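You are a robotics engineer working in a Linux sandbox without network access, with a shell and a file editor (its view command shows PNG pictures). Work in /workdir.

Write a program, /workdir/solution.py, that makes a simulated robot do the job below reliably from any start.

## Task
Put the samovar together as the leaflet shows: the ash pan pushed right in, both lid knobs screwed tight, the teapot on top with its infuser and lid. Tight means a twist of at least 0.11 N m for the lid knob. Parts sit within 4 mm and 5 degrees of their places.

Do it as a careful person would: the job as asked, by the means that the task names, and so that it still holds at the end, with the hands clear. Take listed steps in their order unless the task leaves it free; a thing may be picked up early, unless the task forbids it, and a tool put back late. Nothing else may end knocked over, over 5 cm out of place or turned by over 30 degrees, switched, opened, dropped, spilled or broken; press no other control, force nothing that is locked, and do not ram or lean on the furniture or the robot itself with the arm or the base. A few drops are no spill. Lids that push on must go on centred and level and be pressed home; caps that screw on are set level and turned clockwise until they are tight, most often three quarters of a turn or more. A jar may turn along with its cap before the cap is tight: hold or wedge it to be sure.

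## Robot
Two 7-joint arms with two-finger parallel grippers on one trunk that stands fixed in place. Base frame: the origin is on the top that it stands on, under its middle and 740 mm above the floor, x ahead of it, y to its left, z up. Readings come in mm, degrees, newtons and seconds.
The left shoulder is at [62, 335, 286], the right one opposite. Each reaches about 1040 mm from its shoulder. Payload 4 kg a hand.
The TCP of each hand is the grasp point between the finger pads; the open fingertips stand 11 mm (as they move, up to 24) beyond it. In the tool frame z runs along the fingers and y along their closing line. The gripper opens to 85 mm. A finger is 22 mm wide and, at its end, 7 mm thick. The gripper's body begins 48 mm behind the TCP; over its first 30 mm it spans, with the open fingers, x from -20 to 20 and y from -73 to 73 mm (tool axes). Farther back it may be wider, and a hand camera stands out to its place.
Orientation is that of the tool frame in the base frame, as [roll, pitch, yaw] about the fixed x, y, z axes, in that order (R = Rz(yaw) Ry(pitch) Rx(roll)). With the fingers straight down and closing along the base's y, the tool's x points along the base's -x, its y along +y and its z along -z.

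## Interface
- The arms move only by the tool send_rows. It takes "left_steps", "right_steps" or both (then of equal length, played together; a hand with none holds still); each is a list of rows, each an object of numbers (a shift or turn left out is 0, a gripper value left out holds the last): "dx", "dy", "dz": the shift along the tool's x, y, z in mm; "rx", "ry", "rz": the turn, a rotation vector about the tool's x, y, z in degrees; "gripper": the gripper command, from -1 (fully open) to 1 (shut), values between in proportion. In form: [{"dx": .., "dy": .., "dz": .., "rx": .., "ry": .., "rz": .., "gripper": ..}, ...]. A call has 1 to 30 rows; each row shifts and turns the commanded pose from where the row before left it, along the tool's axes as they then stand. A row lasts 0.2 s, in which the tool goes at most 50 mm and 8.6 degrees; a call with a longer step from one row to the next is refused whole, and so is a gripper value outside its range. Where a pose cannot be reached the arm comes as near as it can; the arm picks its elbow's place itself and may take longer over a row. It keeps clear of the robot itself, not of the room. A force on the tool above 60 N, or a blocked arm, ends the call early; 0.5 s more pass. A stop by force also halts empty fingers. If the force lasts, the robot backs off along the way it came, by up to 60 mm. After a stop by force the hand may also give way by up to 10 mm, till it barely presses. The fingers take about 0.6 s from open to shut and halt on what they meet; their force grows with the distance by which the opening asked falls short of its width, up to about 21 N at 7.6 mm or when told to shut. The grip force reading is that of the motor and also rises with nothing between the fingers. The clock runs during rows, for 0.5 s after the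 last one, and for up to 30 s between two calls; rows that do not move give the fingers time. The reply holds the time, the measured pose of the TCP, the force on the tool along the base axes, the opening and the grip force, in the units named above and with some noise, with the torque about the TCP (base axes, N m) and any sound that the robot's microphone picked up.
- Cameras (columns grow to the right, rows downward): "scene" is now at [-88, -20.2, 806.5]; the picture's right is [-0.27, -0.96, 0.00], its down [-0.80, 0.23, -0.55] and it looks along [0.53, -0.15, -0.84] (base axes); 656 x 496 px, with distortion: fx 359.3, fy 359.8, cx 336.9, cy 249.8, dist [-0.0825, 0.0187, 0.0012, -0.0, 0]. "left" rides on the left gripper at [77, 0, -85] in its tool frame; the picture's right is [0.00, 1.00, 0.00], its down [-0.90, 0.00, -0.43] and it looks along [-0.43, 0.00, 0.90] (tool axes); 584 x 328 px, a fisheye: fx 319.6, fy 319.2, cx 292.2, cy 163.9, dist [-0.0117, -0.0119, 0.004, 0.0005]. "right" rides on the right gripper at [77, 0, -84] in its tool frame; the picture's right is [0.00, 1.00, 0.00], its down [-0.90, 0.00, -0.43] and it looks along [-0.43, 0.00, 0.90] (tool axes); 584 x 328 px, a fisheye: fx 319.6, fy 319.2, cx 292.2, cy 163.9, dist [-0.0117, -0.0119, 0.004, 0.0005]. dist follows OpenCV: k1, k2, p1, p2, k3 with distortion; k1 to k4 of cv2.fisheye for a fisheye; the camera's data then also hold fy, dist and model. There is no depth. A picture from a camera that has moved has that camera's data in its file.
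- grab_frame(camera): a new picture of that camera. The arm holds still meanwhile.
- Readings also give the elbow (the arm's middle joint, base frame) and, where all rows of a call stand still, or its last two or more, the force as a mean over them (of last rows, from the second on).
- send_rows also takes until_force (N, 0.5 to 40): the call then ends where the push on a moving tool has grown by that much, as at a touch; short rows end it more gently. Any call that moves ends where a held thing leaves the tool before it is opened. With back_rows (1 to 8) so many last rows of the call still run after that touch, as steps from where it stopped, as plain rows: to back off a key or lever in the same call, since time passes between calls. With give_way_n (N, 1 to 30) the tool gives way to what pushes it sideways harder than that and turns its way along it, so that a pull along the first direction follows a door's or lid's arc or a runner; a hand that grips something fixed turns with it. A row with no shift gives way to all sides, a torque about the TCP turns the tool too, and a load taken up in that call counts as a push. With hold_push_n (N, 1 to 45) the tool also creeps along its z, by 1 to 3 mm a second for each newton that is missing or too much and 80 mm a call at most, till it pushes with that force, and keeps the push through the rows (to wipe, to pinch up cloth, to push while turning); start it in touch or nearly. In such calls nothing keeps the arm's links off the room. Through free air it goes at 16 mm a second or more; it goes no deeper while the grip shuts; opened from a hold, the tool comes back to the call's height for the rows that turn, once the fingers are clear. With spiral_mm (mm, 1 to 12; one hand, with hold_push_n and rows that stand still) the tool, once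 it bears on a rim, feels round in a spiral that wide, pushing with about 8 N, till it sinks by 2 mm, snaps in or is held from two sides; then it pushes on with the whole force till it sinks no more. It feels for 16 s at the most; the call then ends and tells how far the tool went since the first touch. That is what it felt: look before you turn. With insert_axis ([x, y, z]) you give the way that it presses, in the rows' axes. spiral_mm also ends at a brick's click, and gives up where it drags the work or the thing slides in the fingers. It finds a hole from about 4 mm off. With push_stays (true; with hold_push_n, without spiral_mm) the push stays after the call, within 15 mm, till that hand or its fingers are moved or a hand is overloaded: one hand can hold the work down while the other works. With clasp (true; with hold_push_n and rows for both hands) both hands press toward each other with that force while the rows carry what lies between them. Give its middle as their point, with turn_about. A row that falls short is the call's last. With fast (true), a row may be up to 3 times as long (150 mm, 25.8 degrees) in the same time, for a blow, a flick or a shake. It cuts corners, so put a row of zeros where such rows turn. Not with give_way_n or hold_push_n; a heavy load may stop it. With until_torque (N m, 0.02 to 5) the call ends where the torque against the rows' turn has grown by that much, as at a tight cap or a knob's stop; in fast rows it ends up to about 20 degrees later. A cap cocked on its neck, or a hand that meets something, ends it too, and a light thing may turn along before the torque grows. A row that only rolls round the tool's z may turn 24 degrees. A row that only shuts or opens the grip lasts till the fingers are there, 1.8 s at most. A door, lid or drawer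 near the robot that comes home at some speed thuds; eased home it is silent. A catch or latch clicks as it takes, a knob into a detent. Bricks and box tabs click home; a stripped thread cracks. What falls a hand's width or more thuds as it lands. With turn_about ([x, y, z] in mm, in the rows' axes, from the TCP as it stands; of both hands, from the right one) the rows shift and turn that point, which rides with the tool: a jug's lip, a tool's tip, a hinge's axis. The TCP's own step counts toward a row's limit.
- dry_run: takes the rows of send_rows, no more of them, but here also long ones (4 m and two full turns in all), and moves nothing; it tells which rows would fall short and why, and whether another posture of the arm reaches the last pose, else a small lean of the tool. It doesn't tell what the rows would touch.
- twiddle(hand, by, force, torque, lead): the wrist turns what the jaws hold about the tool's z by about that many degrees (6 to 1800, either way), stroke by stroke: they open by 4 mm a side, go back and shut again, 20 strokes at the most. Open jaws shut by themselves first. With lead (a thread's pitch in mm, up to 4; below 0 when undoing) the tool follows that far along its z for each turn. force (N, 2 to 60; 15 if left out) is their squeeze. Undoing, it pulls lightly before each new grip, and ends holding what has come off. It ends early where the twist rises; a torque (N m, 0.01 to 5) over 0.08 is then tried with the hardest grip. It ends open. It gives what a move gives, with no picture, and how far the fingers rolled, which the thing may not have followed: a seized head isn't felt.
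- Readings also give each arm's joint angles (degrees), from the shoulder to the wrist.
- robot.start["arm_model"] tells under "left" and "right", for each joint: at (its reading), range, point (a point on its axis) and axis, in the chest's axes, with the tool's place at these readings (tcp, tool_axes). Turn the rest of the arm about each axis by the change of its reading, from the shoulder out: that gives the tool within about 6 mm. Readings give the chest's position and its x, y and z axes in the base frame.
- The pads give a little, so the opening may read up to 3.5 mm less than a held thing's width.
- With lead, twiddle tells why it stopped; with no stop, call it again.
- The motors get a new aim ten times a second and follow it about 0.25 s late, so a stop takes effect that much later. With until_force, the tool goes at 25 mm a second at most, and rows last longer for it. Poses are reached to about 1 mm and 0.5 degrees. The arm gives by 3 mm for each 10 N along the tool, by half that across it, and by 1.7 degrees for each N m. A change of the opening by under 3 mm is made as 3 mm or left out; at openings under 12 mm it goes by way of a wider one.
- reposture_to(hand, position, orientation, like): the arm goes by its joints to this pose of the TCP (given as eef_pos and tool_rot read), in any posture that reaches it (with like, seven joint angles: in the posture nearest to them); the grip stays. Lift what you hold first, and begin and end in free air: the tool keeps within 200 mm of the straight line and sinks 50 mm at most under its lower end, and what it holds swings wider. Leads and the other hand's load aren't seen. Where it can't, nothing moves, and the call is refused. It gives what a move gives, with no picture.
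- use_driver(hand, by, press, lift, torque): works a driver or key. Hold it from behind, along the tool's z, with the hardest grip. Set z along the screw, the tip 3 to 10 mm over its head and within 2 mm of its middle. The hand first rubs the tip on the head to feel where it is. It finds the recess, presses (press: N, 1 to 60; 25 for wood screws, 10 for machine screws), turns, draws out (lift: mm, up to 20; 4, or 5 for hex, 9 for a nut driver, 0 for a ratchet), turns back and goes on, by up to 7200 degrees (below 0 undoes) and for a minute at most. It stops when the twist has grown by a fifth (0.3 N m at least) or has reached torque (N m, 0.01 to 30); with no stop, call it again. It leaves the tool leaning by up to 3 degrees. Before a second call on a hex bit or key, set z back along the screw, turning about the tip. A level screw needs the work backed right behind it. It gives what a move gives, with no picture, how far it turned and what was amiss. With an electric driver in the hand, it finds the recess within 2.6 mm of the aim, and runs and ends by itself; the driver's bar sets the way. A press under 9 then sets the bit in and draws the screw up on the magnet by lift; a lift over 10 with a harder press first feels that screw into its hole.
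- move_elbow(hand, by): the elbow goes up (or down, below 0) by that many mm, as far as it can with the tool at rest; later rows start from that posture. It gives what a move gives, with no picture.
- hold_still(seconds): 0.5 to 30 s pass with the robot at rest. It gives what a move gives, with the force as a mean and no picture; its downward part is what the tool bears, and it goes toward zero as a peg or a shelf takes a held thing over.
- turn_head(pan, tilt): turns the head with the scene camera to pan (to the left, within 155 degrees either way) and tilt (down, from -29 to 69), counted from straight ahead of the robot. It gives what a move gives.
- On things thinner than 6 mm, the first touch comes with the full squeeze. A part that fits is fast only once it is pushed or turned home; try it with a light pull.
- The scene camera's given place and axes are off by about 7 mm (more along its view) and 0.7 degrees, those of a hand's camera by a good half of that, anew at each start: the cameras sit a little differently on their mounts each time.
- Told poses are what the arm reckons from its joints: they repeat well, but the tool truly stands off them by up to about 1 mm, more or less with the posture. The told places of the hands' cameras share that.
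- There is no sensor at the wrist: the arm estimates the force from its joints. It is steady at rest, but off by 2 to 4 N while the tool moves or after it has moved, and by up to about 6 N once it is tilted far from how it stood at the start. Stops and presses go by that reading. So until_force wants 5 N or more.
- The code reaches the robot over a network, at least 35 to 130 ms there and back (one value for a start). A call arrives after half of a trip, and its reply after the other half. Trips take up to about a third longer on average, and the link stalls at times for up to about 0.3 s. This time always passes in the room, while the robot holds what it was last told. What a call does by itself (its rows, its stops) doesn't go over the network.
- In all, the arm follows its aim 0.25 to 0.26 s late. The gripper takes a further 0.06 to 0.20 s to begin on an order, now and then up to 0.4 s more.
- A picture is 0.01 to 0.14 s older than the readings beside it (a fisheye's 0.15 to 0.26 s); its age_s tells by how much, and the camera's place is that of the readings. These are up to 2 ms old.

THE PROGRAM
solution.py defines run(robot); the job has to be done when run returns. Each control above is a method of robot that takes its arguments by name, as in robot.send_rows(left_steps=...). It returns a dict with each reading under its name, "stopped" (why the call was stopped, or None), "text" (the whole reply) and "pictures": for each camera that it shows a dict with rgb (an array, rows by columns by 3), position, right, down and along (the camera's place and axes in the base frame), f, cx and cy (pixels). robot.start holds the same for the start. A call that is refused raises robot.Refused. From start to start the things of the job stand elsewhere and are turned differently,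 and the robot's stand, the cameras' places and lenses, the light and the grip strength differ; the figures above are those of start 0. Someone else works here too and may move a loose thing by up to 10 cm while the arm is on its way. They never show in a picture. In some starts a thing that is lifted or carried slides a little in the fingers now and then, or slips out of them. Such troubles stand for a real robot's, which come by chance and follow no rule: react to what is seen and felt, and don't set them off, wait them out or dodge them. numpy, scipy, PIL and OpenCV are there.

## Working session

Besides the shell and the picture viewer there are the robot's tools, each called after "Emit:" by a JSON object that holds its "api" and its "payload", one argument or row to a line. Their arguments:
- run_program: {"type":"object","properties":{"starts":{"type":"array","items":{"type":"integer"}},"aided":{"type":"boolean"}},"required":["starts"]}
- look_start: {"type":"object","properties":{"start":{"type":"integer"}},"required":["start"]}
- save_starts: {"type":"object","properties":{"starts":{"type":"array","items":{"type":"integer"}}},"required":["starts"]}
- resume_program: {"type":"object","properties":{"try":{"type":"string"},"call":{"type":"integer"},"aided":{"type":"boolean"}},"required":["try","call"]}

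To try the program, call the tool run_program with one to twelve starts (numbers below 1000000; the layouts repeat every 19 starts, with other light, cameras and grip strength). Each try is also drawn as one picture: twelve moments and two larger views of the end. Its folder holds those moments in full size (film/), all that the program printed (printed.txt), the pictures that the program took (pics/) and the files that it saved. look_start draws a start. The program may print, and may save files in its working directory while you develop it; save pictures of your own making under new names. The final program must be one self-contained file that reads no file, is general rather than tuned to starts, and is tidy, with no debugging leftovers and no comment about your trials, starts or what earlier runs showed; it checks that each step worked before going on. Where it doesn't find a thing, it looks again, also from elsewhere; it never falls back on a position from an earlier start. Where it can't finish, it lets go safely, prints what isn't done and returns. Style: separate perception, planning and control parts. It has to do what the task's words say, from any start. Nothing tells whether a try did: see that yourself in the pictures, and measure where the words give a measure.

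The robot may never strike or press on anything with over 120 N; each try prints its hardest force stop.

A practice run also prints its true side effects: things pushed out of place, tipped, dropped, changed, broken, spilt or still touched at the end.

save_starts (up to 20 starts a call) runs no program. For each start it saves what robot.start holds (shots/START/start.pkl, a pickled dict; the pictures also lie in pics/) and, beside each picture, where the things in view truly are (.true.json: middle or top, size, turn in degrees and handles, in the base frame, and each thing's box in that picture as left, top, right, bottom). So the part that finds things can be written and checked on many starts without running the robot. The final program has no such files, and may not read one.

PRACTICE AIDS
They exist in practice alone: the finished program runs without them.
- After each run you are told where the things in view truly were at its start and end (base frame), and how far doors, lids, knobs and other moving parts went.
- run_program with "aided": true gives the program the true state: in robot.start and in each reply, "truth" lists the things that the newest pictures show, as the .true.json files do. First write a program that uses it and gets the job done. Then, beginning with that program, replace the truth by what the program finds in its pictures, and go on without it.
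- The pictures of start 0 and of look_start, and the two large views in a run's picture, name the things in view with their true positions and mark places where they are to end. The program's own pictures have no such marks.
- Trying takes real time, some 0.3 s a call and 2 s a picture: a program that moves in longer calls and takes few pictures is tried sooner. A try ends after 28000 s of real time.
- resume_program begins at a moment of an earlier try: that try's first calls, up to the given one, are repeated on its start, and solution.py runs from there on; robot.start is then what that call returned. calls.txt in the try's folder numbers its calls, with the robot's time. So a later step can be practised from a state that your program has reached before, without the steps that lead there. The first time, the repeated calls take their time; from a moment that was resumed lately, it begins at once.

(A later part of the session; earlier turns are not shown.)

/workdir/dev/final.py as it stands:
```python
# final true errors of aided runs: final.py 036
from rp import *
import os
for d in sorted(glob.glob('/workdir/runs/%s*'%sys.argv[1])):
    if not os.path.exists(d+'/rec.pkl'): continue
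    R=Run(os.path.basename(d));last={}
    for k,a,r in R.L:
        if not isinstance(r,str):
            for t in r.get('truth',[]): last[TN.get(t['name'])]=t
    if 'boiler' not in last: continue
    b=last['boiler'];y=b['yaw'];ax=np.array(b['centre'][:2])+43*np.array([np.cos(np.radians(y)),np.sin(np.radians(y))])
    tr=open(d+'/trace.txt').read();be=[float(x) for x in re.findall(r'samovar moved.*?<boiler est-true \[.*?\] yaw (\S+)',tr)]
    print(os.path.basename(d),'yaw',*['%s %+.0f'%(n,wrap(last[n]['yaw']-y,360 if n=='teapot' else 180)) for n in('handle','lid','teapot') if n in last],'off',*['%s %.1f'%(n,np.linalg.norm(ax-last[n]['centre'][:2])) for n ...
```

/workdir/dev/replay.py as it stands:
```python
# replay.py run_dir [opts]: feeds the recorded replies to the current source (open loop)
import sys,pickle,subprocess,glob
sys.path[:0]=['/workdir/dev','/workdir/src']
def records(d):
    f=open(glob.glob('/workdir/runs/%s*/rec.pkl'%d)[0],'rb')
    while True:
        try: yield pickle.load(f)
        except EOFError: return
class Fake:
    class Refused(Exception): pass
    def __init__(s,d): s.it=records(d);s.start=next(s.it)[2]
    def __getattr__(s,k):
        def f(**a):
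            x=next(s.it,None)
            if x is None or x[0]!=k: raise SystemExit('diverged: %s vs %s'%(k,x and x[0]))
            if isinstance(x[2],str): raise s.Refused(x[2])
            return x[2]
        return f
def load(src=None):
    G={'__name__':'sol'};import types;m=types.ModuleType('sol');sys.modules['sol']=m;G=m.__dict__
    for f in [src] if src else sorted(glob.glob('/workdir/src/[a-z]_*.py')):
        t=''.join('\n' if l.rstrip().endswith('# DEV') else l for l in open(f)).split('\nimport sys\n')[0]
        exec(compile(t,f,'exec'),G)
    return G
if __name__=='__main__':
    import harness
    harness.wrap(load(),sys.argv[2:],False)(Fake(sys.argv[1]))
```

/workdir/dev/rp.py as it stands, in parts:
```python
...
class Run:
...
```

```bash
cd /workdir; cat > dev/_a.py <<'E'
from rp import *
for run,n0,h in (('047_start251',71,'left'),('049_start256',52,'left'),('049_start256',146,'right'),('052_start248',64,'left')):
  try: R=Run(run)
  except Exception as e: print(run,e); continue
  print(run)
  for n in range(n0,n0+16):
    k,a,r=R.L[n]
    if isinstance(r,str) or k=="grab_frame": continue
    print(n,k,r[h+'_eef_pos'],r[h+'_tool_rot'],r[h+'_contact_force'],r[h+'_opening'],r[h+'_grasp_force'],r['stopped'])
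R=Run('055_start2038');h='right'
for n in range(390,585):
    k,a,r=R.L[n]
    if k=='send_rows' and a.get('right_steps',[{}])[0].get('gripper')==1:
        p=R.L[n-1][2]
        print(n,p[h+'_eef_pos'],p[h+'_tool_rot'],p['stopped'],'->',r[h+'_eef_pos'],r[h+'_opening'])
print(R.L[416][2]['text'][:600])
E
dev/py dev/_a.py; grep "TAKE teapot" runs/055_start2038/trace.txt | cut -c1-100
```

```text
047_start251
72 send_rows [500.8, 446.3, 135.4] [-179.9, 0.2, 19.8] [-3.4, 0.3, 1.8] 62.7 0.0 None
73 reposture_to [501.5, 446.2, 149.1] [179.9, 0.1, 73.1] [-2.9, -0.7, 0.7] 62.7 0.1 None
74 reposture_to [501.2, 446.4, 163.1] [179.8, 0.0, 126.3] [-3.9, -1.8, -0.3] 62.7 0.1 None
76 send_rows [500.8, 446.7, 137.4] [179.9, -0.1, 126.3] [-2.1, 0.0, 1.7] 62.7 0.1 None
77 send_rows [500.5, 446.7, 115.5] [179.9, -0.1, 126.3] [-1.6, 1.2, -0.6] 62.7 0.1 None
79 send_rows [500.8, 447.2, 109.4] [-179.0, -0.1, 126.4] [-2.3, -0.2, 0.1] 62.7 0.1 None
80 send_rows [501.0, 447.2, 89.0] [-179.0, -0.1, 126.4] [-2.1, -0.9, 1.7] 62.7 0.0 None
81 send_rows [500.8, 447.0, 89.0] [-179.0, -0.1, 126.4] [-1.2, -0.9, 0.6] 45.9 44.5 None
82 send_rows [501.3, 447.0, 104.1] [-179.0, -0.1, 126.4] [-1.5, -1.6, -1.3] 45.9 44.8 None
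83 send_rows [500.4, 448.0, 159.2] [-179.0, -0.1, 126.4] [-0.3, -1.8, -2.6] 45.9 44.5 None
84 reposture_to [481.5, 301.8, 279.1] [175.3, 4.2, 56.3] [-3.1, 0.4, -1.5] 45.9 44.0 None
85 reposture_to [388.4, 180.6, 388.0] [169.3, -4.3, -16.3] [-2.4, -0.2, -2.4] 45.9 44.3 None
86 reposture_to [159.2, 104.1, 145.7] [129.8, 0.0, -120.1] [-1.4, -1.8, -3.2] 45.9 44.5 None
049_start256
53 reposture_to [417.6, 534.2, 439.3] [-179.8, -0.2, -60.3] [0.9, -1.1, 0.6] 0.0 35.8 None
54 reposture_to [417.6, 534.2, 439.3] [-179.8, -0.2, -60.3] [0.8, -1.0, 0.6] 0.0 34.8 None
55 send_rows [417.5, 534.1, 439.3] [-179.8, -0.2, -60.1] [0.4, -0.9, 0.7] 62.4 0.1 None
56 reposture_to [518.3, 144.7, 163.9] [-179.3, -1.6, -107.8] [-0.4, 0.5, 0.0] 62.4 0.0 None
58 send_rows [518.2, 142.5, 138.5] [-179.3, -1.7, -107.7] [-0.1, -0.5, 1.2] 62.4 0.1 None
59 send_rows [518.3, 142.1, 116.5] [-179.3, -1.7, -107.7] [1.1, -1.4, 1.1] 62.4 0.1 None
61 send_rows [519.1, 139.6, 109.3] [-179.7, -0.4, -107.6] [-0.7, -0.5, 2.1] 62.4 0.2 None
62 send_rows [518.5, 139.2, 88.7] [-179.7, -0.5, -107.6] [-0.6, -1.7, 0.0] 62.4 0.1 None
63 send_rows [518.5, 139.2, 89.0] [-179.7, -0.5, -107.6] [-0.4, -1.9, 0.3] 45.9 43.9 None
64 send_rows [517.9, 139.5, 103.4] [-179.7, -0.5, -107.6] [-0.2, -0.8, -2.8] 45.9 43.6 None
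65 send_rows [518.5, 139.3, 158.7] [-179.8, -0.4, -107.6] [0.6, 0.5, -1.7] 45.9 43.6 None
66 reposture_to [496.5, 150.8, 157.0] [177.5, -0.5, -108.2] [1.3, -1.5, 1.5] 0.0 34.2 stopped (left hand): the held thing left the tool; the commanded pose is now the measured one
049_start256
147 send_rows [-20.9, 195.7, 135.3] [-179.9, -0.1, 115.2] [1.4, 0.2, 0.9] 62.7 0.1 None
148 reposture_to [-21.6, 195.6, 196.1] [-179.9, -0.2, 115.2] [0.1, -0.2, -1.5] 62.7 0.0 None
149 reposture_to [-21.8, 195.6, 163.1] [-180.0, 0.2, 99.3] [2.0, 0.5, 1.6] 62.7 0.0 None
151 send_rows [-21.9, 196.1, 138.0] [-180.0, 0.2, 99.3] [1.2, 0.7, 1.8] 62.7 0.1 None
152 send_rows [-22.0, 195.8, 115.6] [-180.0, 0.2, 99.3] [1.8, 0.4, 1.7] 62.7 0.0 None
154 send_rows [-20.9, 198.4, 109.3] [-179.3, 1.5, 99.3] [1.0, -0.3, 0.9] 62.7 0.1 None
155 send_rows [-21.8, 198.0, 88.6] [-179.3, 1.5, 99.3] [0.9, 0.5, 1.9] 62.7 0.1 None
156 send_rows [-21.9, 197.9, 88.4] [-179.4, 1.5, 99.3] [1.5, -0.1, 2.1] 45.9 43.4 None
157 send_rows [-21.6, 197.2, 104.0] [-179.4, 1.5, 99.3] [0.8, -0.9, -2.7] 45.9 44.0 None
158 send_rows [-21.9, 197.5, 159.1] [-179.4, 1.6, 99.3] [0.9, -1.0, -2.6] 45.9 43.5 None
159 reposture_to [-22.0, 197.4, 219.8] [-179.4, 1.5, 99.3] [1.1, 0.9, -3.0] 45.9 44.1 None
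160 reposture_to [49.0, 152.3, 162.1] [-165.1, 23.3, 173.6] [1.0, 0.0, -1.4] 45.9 44.1 None
161 reposture_to [115.4, 145.9, 145.6] [-130.1, 0.0, -119.9] [1.9, 0.4, -1.1] 45.9 44.0 None
052_start248
65 send_rows [404.2, 170.0, 72.9] [108.4, -28.0, 138.9] [-1.9, 3.5, -0.4] 55.2 0.1 None
66 reposture_to [420.2, 162.2, 122.2] [104.2, -45.5, 147.9] [-3.6, 2.6, -1.7] 55.2 0.1 None
67 reposture_to [420.6, 162.2, 61.6] [103.8, -45.6, 148.4] [-3.2, 2.6, 0.9] 55.2 0.1 None
69 send_rows [429.4, 184.8, 57.2] [103.9, -45.6, 148.3] [-2.9, 2.7, -0.6] 55.2 0.0 None
70 send_rows [437.6, 205.5, 54.1] [103.9, -45.6, 148.3] [-3.1, 3.0, -1.1] 55.2 0.0 None
72 send_rows [439.8, 212.5, 53.1] [105.2, -44.9, 146.3] [-2.8, 0.7, 0.1] 55.2 0.1 None
73 send_rows [447.9, 231.5, 49.4] [105.2, -45.0, 146.0] [-1.6, 4.3, 0.4] 55.2 0.1 None
74 send_rows [448.0, 231.1, 49.6] [105.2, -44.9, 146.0] [-2.1, 4.5, 0.6] 45.6 42.7 None
75 send_rows [447.8, 230.9, 64.4] [105.4, -44.9, 145.8] [-1.3, 2.0, -2.6] 45.6 42.6 None
76 send_rows [447.8, 231.3, 119.9] [105.5, -44.9, 145.9] [-1.8, 2.6, -3.9] 45.6 42.2 None
77 reposture_to [393.2, 216.0, 129.9] [112.0, 25.0, 173.9] [-0.9, 2.2, -1.9] 45.6 42.3 None
78 reposture_to [334.5, 192.6, 137.7] [-167.4, 59.7, -83.8] [-0.4, 1.9, -2.1] 45.6 42.3 None
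79 reposture_to [274.3, 159.9, 146.1] [-130.8, 11.6, -9.8] [-1.5, 2.6, -2.3] 45.6 42.8 None
398 [773.3, -298.5, 92.4] [179.2, -10.3, 14.5] None -> [774.1, -298.0, 98.0] 0.0
416 [780.5, -311.9, 88.8] [177.7, -10.1, 16.4] None -> [782.5, -314.9, 99.9] 0.0
434 [791.5, -337.6, 88.6] [-178.9, -9.9, 12.7] None -> [795.4, -338.2, 98.4] 0.0
451 [793.4, -317.5, 90.0] [179.8, 10.4, -141.6] None -> [794.9, -318.4, 98.0] 0.0
468 [788.1, -306.3, 92.7] [-179.3, -9.6, 38.5] None -> [789.5, -307.1, 97.9] 0.0
486 [779.9, -298.9, 88.4] [-179.7, 11.9, -141.9] None -> [783.3, -303.4, 99.5] 0.0
503 [799.0, -311.1, 91.4] [-179.9, -10.0, 39.6] None -> [801.4, -314.5, 99.9] 0.0
521 [812.1, -324.1, 90.3] [-179.8, 11.3, -139.4] None -> [814.4, -323.6, 98.2] 0.0
538 [821.3, -334.5, 93.0] [179.6, -21.3, 42.2] None -> [822.5, -334.9, 99.0] 0.0
556 [834.3, -344.4, 89.2] [-179.3, 20.6, -133.5] None -> [837.0, -344.4, 98.5] 0.0
574 [843.4, -351.2, 89.9] [-179.8, 29.4, -132.2] None -> [844.7, -350.0, 98.7] 0.0
[371 t812 c92] TAKE teapot right seat lean 30 w 51.6 cost 29 [ 27.  54.  12.  58.  11.  44. -43.] [ 
[389 t839 c107] TAKE teapot right table [ 527. -240.] lean -170 w 48.2 cost 97 [ 1. 52. -0. 52. -3. 
[406 t874 c131] TAKE teapot right table [ 527. -240.] lean -170 w 48.2 cost 99 [ 0. 53. -0. 50. -2. 
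[424 t923 c156] TAKE teapot right table [ 527. -240.] lean -170 w 48.2 cost 101 [-2. 57. -0. 41. -3.
[442 t974 c171] TAKE teapot right table [ 527. -240.] lean 170 w 48.2 cost 99 [  -3.   59.   -0.   3
[459 t1010 c184] TAKE teapot right table [ 527. -240.] lean -170 w 48.2 cost 99 [-2. 59. -0. 37. -7.
[476 t1045 c198] TAKE teapot right table [ 527. -240.] lean 170 w 48.2 cost 100 [  -1.   55.   -0.  
[494 t1083 c211] TAKE teapot right table [ 527. -240.] lean -170 w 48.2 cost 100 [-2. 63. -0. 29. -7
[511 t1118 c224] TAKE teapot right table [ 527. -240.] lean 170 w 48.2 cost 102 [  -4.   63.   -0.  
[529 t1156 c237] TAKE teapot right table [ 531. -240.] lean -160 w 48.2 cost 116 [ -8.  59.  -0.  41
[546 t1190 c252] TAKE teapot right table [ 531. -240.] lean 160 w 48.2 cost 117 [  -9.   64.   -0.  
[564 t1227 c274] TAKE teapot right table [ 513. -240.] lean 150 w 48.2 cost 132 [ -15.   61.   -0.  Traceback (most recent call last):
  File "/workdir/dev/_a.py", line 12, in <module>
    k,a,r=R.L[n]
          ~~~^^^
IndexError: list index out of range
```

```bash
cd /workdir; W=230 dev/log 055_start2039 335 362; dev/py dev/final.py 055
```

```text
[336 t728] samovar moved [-0.21 0.7 0.16] 0.95/0.89/0.98 <boiler [1. 0.6 -0.] yaw 0.3 tilt 0.0/0> <lid est-true [0.4 1.4 0.] yaw 0.6 tilt 0.0/0>
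[336 t728] samovar moved [0.22 -0.99 -0.36] 0.95/0.87/0.95 <boiler [0.8 -0.2 -0.] yaw -0.0 tilt 0.0/0> <lid est-true [0.3 0.5 0.] yaw 0.0 tilt 0.0/0>
[336 t728] STATE knob 2
[337 t728] TAKE knob 2 left table [450. 25.] lean 0 w 32.96318023638999 cost 38 [70. 33. -0. 99. 0. 48. 50.] [38. 38. -0. 93. 0. 48. 61.]
[345 t753] send left at [220. -108.7 71.5] err [0. -0.4 -0.2] F [0.4 0.5 1.3] op 40.1 
[346 t753] measure knob 2 [218.8 -109.2 28.6] 1.00/0.74/0.88 1.00/0.83/0.86 <knob 2 [-0.2 -0.2 1.6] yaw - tilt 89.8/90>
[348 t756] send left at [219.1 -108.9 47.] err [0.4 0.2 0.3] F [0.4 0. 1.6] op 40.1 
[352 t762] repo left at [361.3 -48. 105.8] err [-88.6 -73. 7.3] F [-0.5 1.9 0.3] op 0.0 stopped (left hand): the held thing left the tool; the commanded pose (array([38., 38., -0., 93., 0., 48., 61.]), array([51., 36., -0., 95., -
[352 t762] Trouble: stopped (left hand): the held thing left the tool; the commanded pose is now the measured one
[352 t762] STATE handle
[352 t762] LOOK AT [161.6 191.16 107.38]
[353 t765] repo left at [540.7 323.8 272.] err [-0.3 0.7 0.6] F [0.6 1.2 0.4] op 0.0 thud, thud (array([1., 25., -0., 81., -0., 74., 73.]), array([0., 25., -0., 81., 0., 74., 73.]))
[360 t778] samovar moved [-0.26 1.07 0.32] 0.21/0.72/0.92 <boiler [1. 0.7 -0.] yaw 0.3 tilt 0.0/0> <lid est-true [0.8 1.4 0.] yaw 1.0 tilt 0.0/0>
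[360 t778] inspect handle None off [3.55 1.77 -0.51 3.45 -7.27 1.14] 0.98/0.68/0.96 0.97/0.60/0.94 <handle [1. 0.3 -0.9] yaw 1.2 tilt 8.0/0>
[361 t778] review scene changed [] missing ['knob 2']
[361 t778] LOOK AT [395. -25. 12.]
055_start2035 yaw handle +0 lid +0 teapot +0 off lid 0.9 ring 0.9 teapot 0.9 potlid 0.9 boiler yaw err max 0.8 last -0.4
055_start2036 yaw handle +0 lid -1 teapot +1 off lid 1.4 ring 1.2 teapot 1.2 potlid 1.2 boiler yaw err max 0.5 last 0.3
055_start2037 yaw handle +1 lid +1 teapot +1 off lid 0.6 ring 0.6 teapot 0.6 potlid 1.4 boiler yaw err max 0.8 last 0.6
055_start2038 yaw handle +0 lid -1 teapot +123 off lid 1.2 ring 1.3 teapot 588.9 potlid 420.4 boiler yaw err max 0.7 last -0.7
055_start2039 yaw handle +0 lid +1 teapot +70 off lid 0.9 ring 328.2 teapot 235.1 potlid 468.1 boiler yaw err max 1.1 last -0.1
055_start2040 yaw handle +0 lid -1 teapot +0 off lid 0.4 ring 1.8 teapot 2.7 potlid 1.2 boiler yaw err max 0.6 last -0.1
055_start2041 yaw handle +1 lid +2 teapot +0 off lid 1.1 ring 1.0 teapot 1.2 potlid 1.2 boiler yaw err max 1.0 last 0.6
055_start2042 yaw handle +0 lid -2 teapot -1 off lid 1.4 ring 1.0 teapot 1.0 potlid 1.8 boiler yaw err max 1.0 last -0.5
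055_start2043 yaw handle +0 lid +1 teapot +0 off lid 1.4 ring 0.8 teapot 0.6 potlid 0.6 boiler yaw err max 2.0 last 0.3
055_start2044 yaw handle +0 lid -1 teapot -1 off lid 1.5 ring 3.7 teapot 4.5 potlid 2.7 boiler yaw err max 0.6 last -0.3
055_start2045 yaw handle +1 lid -1 teapot -1 off lid 1.9 ring 3.4 teapot 3.4 potlid 2.1 boiler yaw err max 1.6 last -0.2
055_start2046 yaw handle +0 lid -4 teapot +0 off lid 1.4 ring 1.2 teapot 0.2 potlid 1.2 boiler yaw err max 1.3 last -0.6
```

```bash
cd /workdir; cat dev/final.py; for s in 2044 2045; do n=$(grep -m1 "STATE ring" runs/055_start$s/trace.txt | sed 's/^\[\([0-9]*\).*/\1/'); echo == $s; W=250 dev/log 055_start$s $n | grep -v "send \|repo \|LOOK"; done
```

```text
# final true errors of aided runs: final.py 036
from rp import *
import os
for d in sorted(glob.glob('/workdir/runs/%s*'%sys.argv[1])):
    if not os.path.exists(d+'/rec.pkl'): continue
    R=Run(os.path.basename(d));last={}
    for k,a,r in R.L:
        if not isinstance(r,str):
            for t in r.get('truth',[]): last[TN.get(t['name'])]=t
    if 'boiler' not in last: continue
    b=last['boiler'];y=b['yaw'];ax=np.array(b['centre'][:2])+43*np.array([np.cos(np.radians(y)),np.sin(np.radians(y))])
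    tr=open(d+'/trace.txt').read();be=[float(x) for x in re.findall(r'samovar moved.*?<boiler est-true \[.*?\] yaw (\S+)',tr)]
    print(os.path.basename(d),'yaw',*['%s %+.0f'%(n,wrap(last[n]['yaw']-y,360 if n=='teapot' else 180)) for n in('handle','lid','teapot') if n in last],'off',*['%s %.1f'%(n,np.linalg.norm(ax-last[n]['centre'][:2])) for n in('lid','ring','teapot','potlid') if n in last],'boiler yaw err max %.1f last %.1f'%(max(map(abs,be or [0])),(be or [0])[-1]))
== 2044
[350 t796] samovar moved [-0.04 -0.56 -0.6] 0.63/0.64/0.90 <boiler [-0.3 0.3 -0.] yaw -0.1 tilt 0.0/0> <lid est-true [-0. 0.1 0.] yaw 0.7 tilt 0.0/0>
[350 t796] inspect handle None off [0.32 0.03 -0. 0. 0. -0.07] 0.94/0.84/0.86 0.95/0.89/0.91 <handle [0.2 0.2 -0.2] yaw -0.1 tilt 0.0/0>
[350 t796] STATE ring
[351 t796] TAKE ring right seat lean 0 w 57.6 cost 16 [68. 42. -0. 84. 0. 54. 97.] [50. 30. 0. 79. -0. 72. 104.]
[360 t814] measure ring [257.7 169.5 16.] 1.00/0.85/0.96 1.00/0.76/0.97 <ring [-0.3 -0.5 -0.] yaw - tilt 0.0/0>
[369 t825] in fingers ring [-0. -0.19 0.42 -0. 0. 0.] 0.90/0.60/0.76 op 56.9 <ring [0.2 0.1 0.] yaw - tilt 0.1/0>
[369 t825] samovar moved [-1.69 -1.35 0.44] 0.75/0.76/0.89 <boiler [2.1 0.4 -0.] yaw 0.4 tilt 0.0/0> <lid est-true [0.6 0.1 0.] yaw 0.4 tilt 0.0/0>
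[371 t827] in fingers ring [0. 0.05 -0.07 -0. 0. -0.] 0.89/0.70/0.56 op 56.9 <ring [-0.2 -0.4 -0.3] yaw - tilt 0.1/0>
[371 t827] samovar moved [-0.99 -0.25 -0.22] 0.67/0.81/0.87 <boiler [2.9 -0.1 -0.] yaw 0.1 tilt 0.0/0> <lid est-true [1.4 -0.3 0.] yaw 0.5 tilt 0.0/0>
[373 t831] inserted ring short 0.0
[378 t834] samovar moved [3.34 2.18 -0.53] 0.74/0.62/0.91 <boiler [-1.3 0.1 -0.] yaw -0.4 tilt 0.0/0> <lid est-true [-0.9 -0.1 0.] yaw 0.5 tilt 0.0/0>
[378 t834] inspect ring None off [-1.85 -1.48 -0. 0. 0. 0.] 0.99/0.59/0.55 1.00/0.63/0.61 <ring [-0.6 0.7 0.] yaw - tilt 0.0/0>
[378 t834] STATE teapot
[379 t834] TAKE teapot left seat lean 0 w 51.6 cost 15 [-11. 40. 0. 77. -0. 63. 97.] [40. 16. 0. 85. -0. 79. 47.]
[386 t847] measure teapot [598.6 430.5 35.7] 1.00/0.83/0.99 0.99/0.77/0.99 <teapot [0.6 -0.5 -0.3] yaw 0.7 tilt 0.0/0>
[394 t858] in fingers teapot [0. 0.25 0.37 0. 0. -0.7] 0.89/0.72/0.99 op 50.4 <teapot [0.3 -1. -0.2] yaw 0.5 tilt 0.2/0>
[394 t858] samovar moved [-0.41 -1.01 0.1] 0.53/0.82/0.76 <boiler [-0.3 0.6 -0.] yaw -0.3 tilt 0.0/0> <lid est-true [0. 0.4 0.] yaw 0.2 tilt 0.0/0>
[396 t860] in fingers teapot [0. -0.44 1.09 0. 0. -0.49] 0.90/0.70/0.99 op 50.4 <teapot [0.7 -0.7 -0.6] yaw 0.6 tilt 0.2/0>
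[396 t860] samovar moved [-0.72 -0.74 -0.06] 0.52/0.82/0.78 <boiler [0.7 0.7 -0.] yaw -0.3 tilt 0.0/0> <lid est-true [1.1 0.5 0.] yaw -0.3 tilt 0.0/0>
[398 t864] inserted teapot short -0.1
[403 t867] samovar moved [1.57 0.41 0.07] 0.47/0.71/0.72 <boiler [-0.7 1.5 -0.] yaw -0.3 tilt 0.0/0> <lid est-true [-0.4 1.2 0.] yaw 0.3 tilt 0.0/0>
[403 t867] inspect teapot None off [-2.24 -0.4 0. 0. 0. -0.12] 0.99/0.75/0.99 1.00/0.75/0.99 <teapot [0.2 -0.8 -0.1] yaw 0.6 tilt 0.0/0>
[403 t867] STATE infuser
[404 t867] TAKE infuser left seat lean 0 w 51.6 cost 16 [5. 46. -0. 69. 0. 65. 55.] [40. 15. 0. 78. -0. 87. 62.]
[411 t877] measure infuser [646.6 276.9 25.2] 1.00/0.60/0.99 1.00/0.55/0.98 <infuser [-0.4 -0.1 -0.8] yaw - tilt 0.0/0>
[419 t886] in fingers infuser [-0. -0.3 -0.9 0. 0. -0.] 0.94/0.67/0.98 op 50.8 <infuser [0. -0.6 -0.8] yaw - tilt 0.3/0>
[419 t886] samovar moved [-1.07 -0.42 0.09] 0.48/0.72/0.80 <boiler [0.4 1.1 -0.] yaw -0.2 tilt 0.0/0> <lid est-true [0.7 0.8 0.] yaw -0.0 tilt 0.0/0>
[421 t888] in fingers infuser [-0. -0.16 -0.67 -0. 0. -0.] 0.94/0.69/0.98 op 50.8 <infuser [-0.2 -0.7 -0.6] yaw - tilt 0.2/0>
[421 t888] samovar moved [0.24 0.37 -0.05] 0.49/0.63/0.79 <boiler [-0.1 1. -0.] yaw -0.2 tilt 0.0/0> <lid est-true [0.3 0.7 0.] yaw -0.2 tilt 0.0/0>
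[425 t896] inserted infuser short -0.9
[430 t899] samovar moved [-0.03 -0.1 -0.09] 0.48/0.77/0.79 <boiler [-0. 1. -0.] yaw -0.3 tilt 0.0/0> <lid est-true [0.4 0.7 0.] yaw -0.2 tilt 0.0/0>
[430 t899] inspect infuser None off [-0.02 0.05 0. 0. 0. -0.] 0.91/0.69/0.94 0.94/0.66/0.94 <infuser [-0.7 -0.4 0.1] yaw - tilt 0.0/0>
[430 t899] STATE potlid
[431 t899] TAKE potlid left seat lean 15 w 14.8 cost 27 [6. 58. -0. 49. -3. 58. 10.] [39. 4. 0. 95. -1. 67. 3.]
[437 t908] measure potlid [815.6 236.4 15.2] 1.00/0.87/0.97 0.94/0.71/0.97 <potlid [-0.4 0.4 -0.8] yaw - tilt 0.0/0>
[443 t916] Trouble: stopped (left hand): the held thing left the tool; the commanded pose is now the measured one
[443 t916] STATE potlid
[444 t916] review scene changed ['potlid 37'] missing []
[448 t925] Trouble: there is no way to bring the potlid to its seat
[448 t925] STATE potlid
[449 t925] TAKE potlid left table [195. -127.] lean 0 w 38.81141034359209 cost 33 [12. 58. -0. 50. 0. 73. -132.] [76. 42. 0. 85. 4. 63. -153.]
[455 t944] measure potlid [706.2 199.5 14.5] 1.00/0.77/0.98 1.00/0.67/0.83 <potlid [0.2 0.5 0.5] yaw - tilt 133.2/133>
[473 t976] measure potlid [199.1 -125. 13.1] 1.00/0.73/0.82 1.00/0.80/0.93 <potlid [0.1 1. -0.9] yaw - tilt 132.9/132>
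[473 t976] STATE potlid
[474 t976] TAKE potlid right table [217. -125.] lean 90 w 52 cost 101 [27. 45. 0. 105. -19. 71. -13.] [5. 64. -33. 98. -4. 81. 145.]
[486 t1015] measure potlid [199.7 -125.9 14.1] 1.00/0.68/0.77 1.00/0.71/0.73 <potlid [0.7 0.1 0.1] yaw - tilt 131.8/132>
[495 t1031] in fingers potlid [-0.07 -0.21 0.03 0. -0. 0.] 0.94/0.87/0.94 op 50.8 <potlid [-0.2 0. 0.8] yaw - tilt 24.8/26>
[502 t1038] measure potlid [201.1 -124.5 15.2] 1.00/0.86/0.94 1.00/0.85/0.94 <potlid [-0.9 0.5 -0.8] yaw - tilt 0.0/0>
[502 t1038] STATE potlid
[503 t1038] TAKE potlid left seat lean 0 w 14.8 cost 21 [73. 35. -0. 97. 0. 49. 92.] [59. 16. 26. 80. -7. 86. 99.]
[511 t1053] measure potlid [202.2 -124.4 15.2] 1.00/0.90/0.97 0.96/0.80/0.95 <potlid [0.2 0.6 -0.8] yaw - tilt 0.0/0>
[519 t1063] in fingers potlid [0. 0.04 -0.57 -0. 0. -0.] 0.58/0.75/0.95 op 14.8 <potlid [0.3 0.2 -0.3] yaw - tilt 0.1/0>
[519 t1063] samovar moved [0.47 -0.29 0.03] 0.49/0.71/0.84 <boiler [-0.2 1.5 -0.] yaw -0.3 tilt 0.0/0> <lid est-true [0.2 1.3 0.] yaw 0.0 tilt 0.0/0>
[521 t1065] in fingers potlid [0. -0.18 -0.23 -0. 0. 0.] 0.61/0.72/0.95 op 14.8 <potlid [0.3 0.6 -0.7] yaw - tilt 0.1/0>
[521 t1065] samovar moved [0.44 1.53 0.01] 0.50/0.72/0.84 <boiler [-1.5 0.6 -0.] yaw -0.3 tilt 0.0/0> <lid est-true [-1.1 0.4 0.] yaw 0.1 tilt 0.0/0>
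[523 t1069] inserted potlid short -0.6
[528 t1072] samovar moved [-0.04 -0.76 -0.05] 0.47/0.73/0.83 <boiler [-1. 1.2 -0.] yaw -0.3 tilt 0.0/0> <lid est-true [-0.6 1. 0.] yaw -0.4 tilt 0.0/0>
[528 t1072] inspect potlid None off [-0.3 0.96 0. 0. -0. -0.] 0.97/0.73/0.96 1.00/0.82/0.95 <potlid [-0.5 0.1 0.] yaw - tilt 0.0/0>
[530 t1078] The samovar is assembled.
[530 t1078] END real 2003 s
== 2045
[387 t845] samovar moved [0.28 0.59 0.21] 0.51/0.89/0.85 <boiler [-0.8 -0.8 -0.] yaw 0.3 tilt 0.0/0> <lid est-true [-0.2 -0.5 0.] yaw 0.7 tilt 0.0/0>
[387 t845] inspect handle None off [0.07 0.5 -0. 0. 0. 0.21] 0.94/0.61/0.96 0.99/0.86/0.88 <handle [-0.4 0.3 -0.2] yaw -0.5 tilt 0.0/0>
[387 t845] STATE ring
[388 t845] TAKE ring right seat lean 0 w 57.6 cost 19 [80. 42. -0. 85. 0. 53. -95.] [54. 47. -0. 46. 0. 87. -91.]
[397 t864] measure ring [152.4 192.4 16.] 1.00/0.81/0.99 1.00/0.75/0.98 <ring [-0.6 0.4 -0.] yaw - tilt 0.0/0>
[405 t875] in fingers ring [0. 0.28 -1.02 -0. 0. 0.] 0.88/0.75/0.69 op 56.8 <ring [0.2 -0.4 0.8] yaw - tilt 0.0/0>
[405 t875] samovar moved [-0.89 -0.06 -0.52] 0.76/0.90/0.95 <boiler [-0.6 0.1 -0.] yaw -0.3 tilt 0.0/0> <lid est-true [0.2 -0.2 0.] yaw 0.1 tilt 0.0/0>
[407 t877] in fingers ring [0. 0. -0. 0. -0. 0.] 0.89/0.18/0.46 op 56.8 <ring [1.1 -1. -0.] yaw - tilt 0.1/0>
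[407 t877] samovar moved [-0.68 -0.88 -0.15] 0.66/0.86/0.96 <boiler [-1.4 0.7 -0.] yaw -0.4 tilt 0.0/0> <lid est-true [-0.3 -0.3 0.] yaw 0.2 tilt 0.0/0>
[409 t881] inserted ring short 0.4
[414 t884] samovar moved [0.64 0.34 0.16] 0.72/0.87/0.96 <boiler [-1.1 0.1 -0.] yaw -0.3 tilt 0.0/0> <lid est-true [0.2 -0.1 0.] yaw 0.3 tilt 0.0/0>
[414 t884] inspect ring None off [-1.42 -0.91 0. -0. 0. -0.] 1.00/0.65/0.54 1.00/0.60/0.70 <ring [-0.5 -0.3 0.] yaw - tilt 0.0/0>
[414 t884] STATE teapot
[415 t884] TAKE teapot left seat lean 0 w 51.6 cost 15 [2. 29. 0. 98. -0. 53. -73.] [23. 12. 0. 90. -0. 78. -60.]
[423 t899] measure teapot [510.3 316.4 35.7] 1.00/0.78/0.98 0.97/0.74/0.97 <teapot [-0.7 0.4 -0.3] yaw 0.7 tilt 0.0/0>
[431 t909] in fingers teapot [0. 0.18 2.79 0. 0. 2.17] 0.89/0.70/0.98 op 52.0 <teapot [0.4 1.4 1.6] yaw 2.8 tilt 0.3/1>
[431 t909] samovar moved [-0.23 0.32 0.19] 0.53/0.89/0.88 <boiler [-1. 0.3 -0.] yaw -0.1 tilt 0.0/0> <lid est-true [0.5 0.2 0.] yaw 1.4 tilt 0.0/0>
[433 t911] in fingers teapot [-0. 0.26 1.92 -0. 0. 2.04] 0.90/0.76/0.97 op 52.0 <teapot [0.4 1.9 1.6] yaw 3.1 tilt 0.1/1>
[433 t911] samovar moved [0.79 -0.64 -0.16] 0.50/0.92/0.98 <boiler [-1.4 -0.5 -0.] yaw -0.2 tilt 0.0/0> <lid est-true [0. -0.7 0.] yaw 1.0 tilt 0.0/0>
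[435 t915] inserted teapot short -0.5
[440 t918] samovar moved [-0.71 -0.41 -0.01] 0.47/0.89/0.93 <boiler [-1.9 0.1 -0.] yaw -0.2 tilt 0.0/0> <lid est-true [-0.5 -0.1 0.] yaw 1.0 tilt 0.0/0>
[440 t918] inspect teapot None off [0.31 0.08 0. 0. 0. -0.81] 0.97/0.74/0.98 1.00/0.80/0.98 <teapot [0.2 1. -0.1] yaw -0.0 tilt 0.0/0>
[440 t918] STATE infuser
[441 t918] TAKE infuser left seat lean 0 w 51.6 cost 19 [14. 38. -0. 86. 0. 57. -59.] [23. 11. 0. 83. -0. 86. -61.]
[448 t928] measure infuser [563.6 203.3 25.3] 1.00/0.77/0.98 1.00/0.76/0.97 <infuser [-0.4 0.3 -0.7] yaw - tilt 0.0/0>
[456 t939] in fingers infuser [0. 0.22 -0.4 -0. 0. -0.] 0.95/0.79/0.96 op 52.0 <infuser [-0.9 0.5 -0.2] yaw - tilt 0.4/0>
[456 t939] samovar moved [0.05 -0.71 -0.04] 0.47/0.90/0.96 <boiler [-2.5 -0. -0.] yaw -0.3 tilt 0.0/0> <lid est-true [-1.2 -0.2 0.] yaw 1.0 tilt 0.0/0>
[458 t941] in fingers infuser [-0. -0.24 -0.6 0. 0. 0.] 0.95/0.79/0.97 op 52.0 <infuser [-0.4 0.5 -0.8] yaw - tilt 0.1/0>
[458 t941] samovar moved [-0.28 0.44 -0.1] 0.48/0.87/0.88 <boiler [-2.1 0.3 -0.] yaw -0.4 tilt 0.0/0> <lid est-true [-0.8 0.1 0.] yaw 1.0 tilt 0.0/0>
[462 t948] inserted infuser short -0.9
[467 t952] samovar moved [0.23 -0.07 0.08] 0.47/0.87/0.95 <boiler [-2.2 0.1 -0.] yaw -0.3 tilt 0.0/0> <lid est-true [-0.8 -0.1 0.] yaw 0.9 tilt 0.0/0>
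[467 t952] inspect infuser None off [-0.55 -0.47 0. 0. 0. -0.] 0.94/0.75/0.91 0.96/0.70/0.93 <infuser [-1. 0.9 0.1] yaw - tilt 0.0/0>
[467 t952] STATE potlid
[468 t952] TAKE potlid left seat lean 0 w 14.8 cost 21 [-4. 57. 12. 50. -10. 74. -61.] [23. 11. 0. 85. -0. 84. -61.]
[474 t961] measure potlid [706.3 425.1 15.2] 1.00/0.90/0.97 0.96/0.88/0.96 <potlid [-0.7 0.1 -0.8] yaw - tilt 0.0/0>
[482 t971] in fingers potlid [-0. -0.03 -0.37 0. 0. 0.] 0.61/0.74/0.92 op 15.0 <potlid [-0.4 -0.4 -0.5] yaw - tilt 0.0/0>
[482 t971] samovar moved [-1.05 0.02 -0.19] 0.47/0.87/0.94 <boiler [-2.2 1.1 -0.] yaw -0.5 tilt 0.0/0> <lid est-true [-1. 0.9 0.] yaw 1.0 tilt 0.0/0>
[484 t973] in fingers potlid [-0. -0.07 -0.74 0. 0. 0.] 0.59/0.72/0.92 op 15.0 <potlid [-0.1 0.2 -0.6] yaw - tilt 0.0/0>
[484 t973] samovar moved [0.99 0.21 0.12] 0.48/0.84/0.93 <boiler [-1.9 0.2 -0.] yaw -0.4 tilt 0.0/0> <lid est-true [-0.6 -0. 0.] yaw 1.2 tilt 0.0/0>
[486 t977] inserted potlid short -0.8
[491 t981] samovar moved [0.18 -0.63 0.15] 0.47/0.84/0.94 <boiler [-2.6 -0.1 -0.] yaw -0.2 tilt 0.0/0> <lid est-true [-1.2 -0.3 0.] yaw 0.9 tilt 0.0/0>
[491 t981] inspect potlid None off [0.33 0.57 -0. 0. 0. 0.] 0.96/0.80/0.96 1.00/0.85/0.96 <potlid [-0.4 0.1 0.] yaw - tilt 0.0/0>
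[493 t986] The samovar is assembled.
[493 t986] END real 1912 s
```

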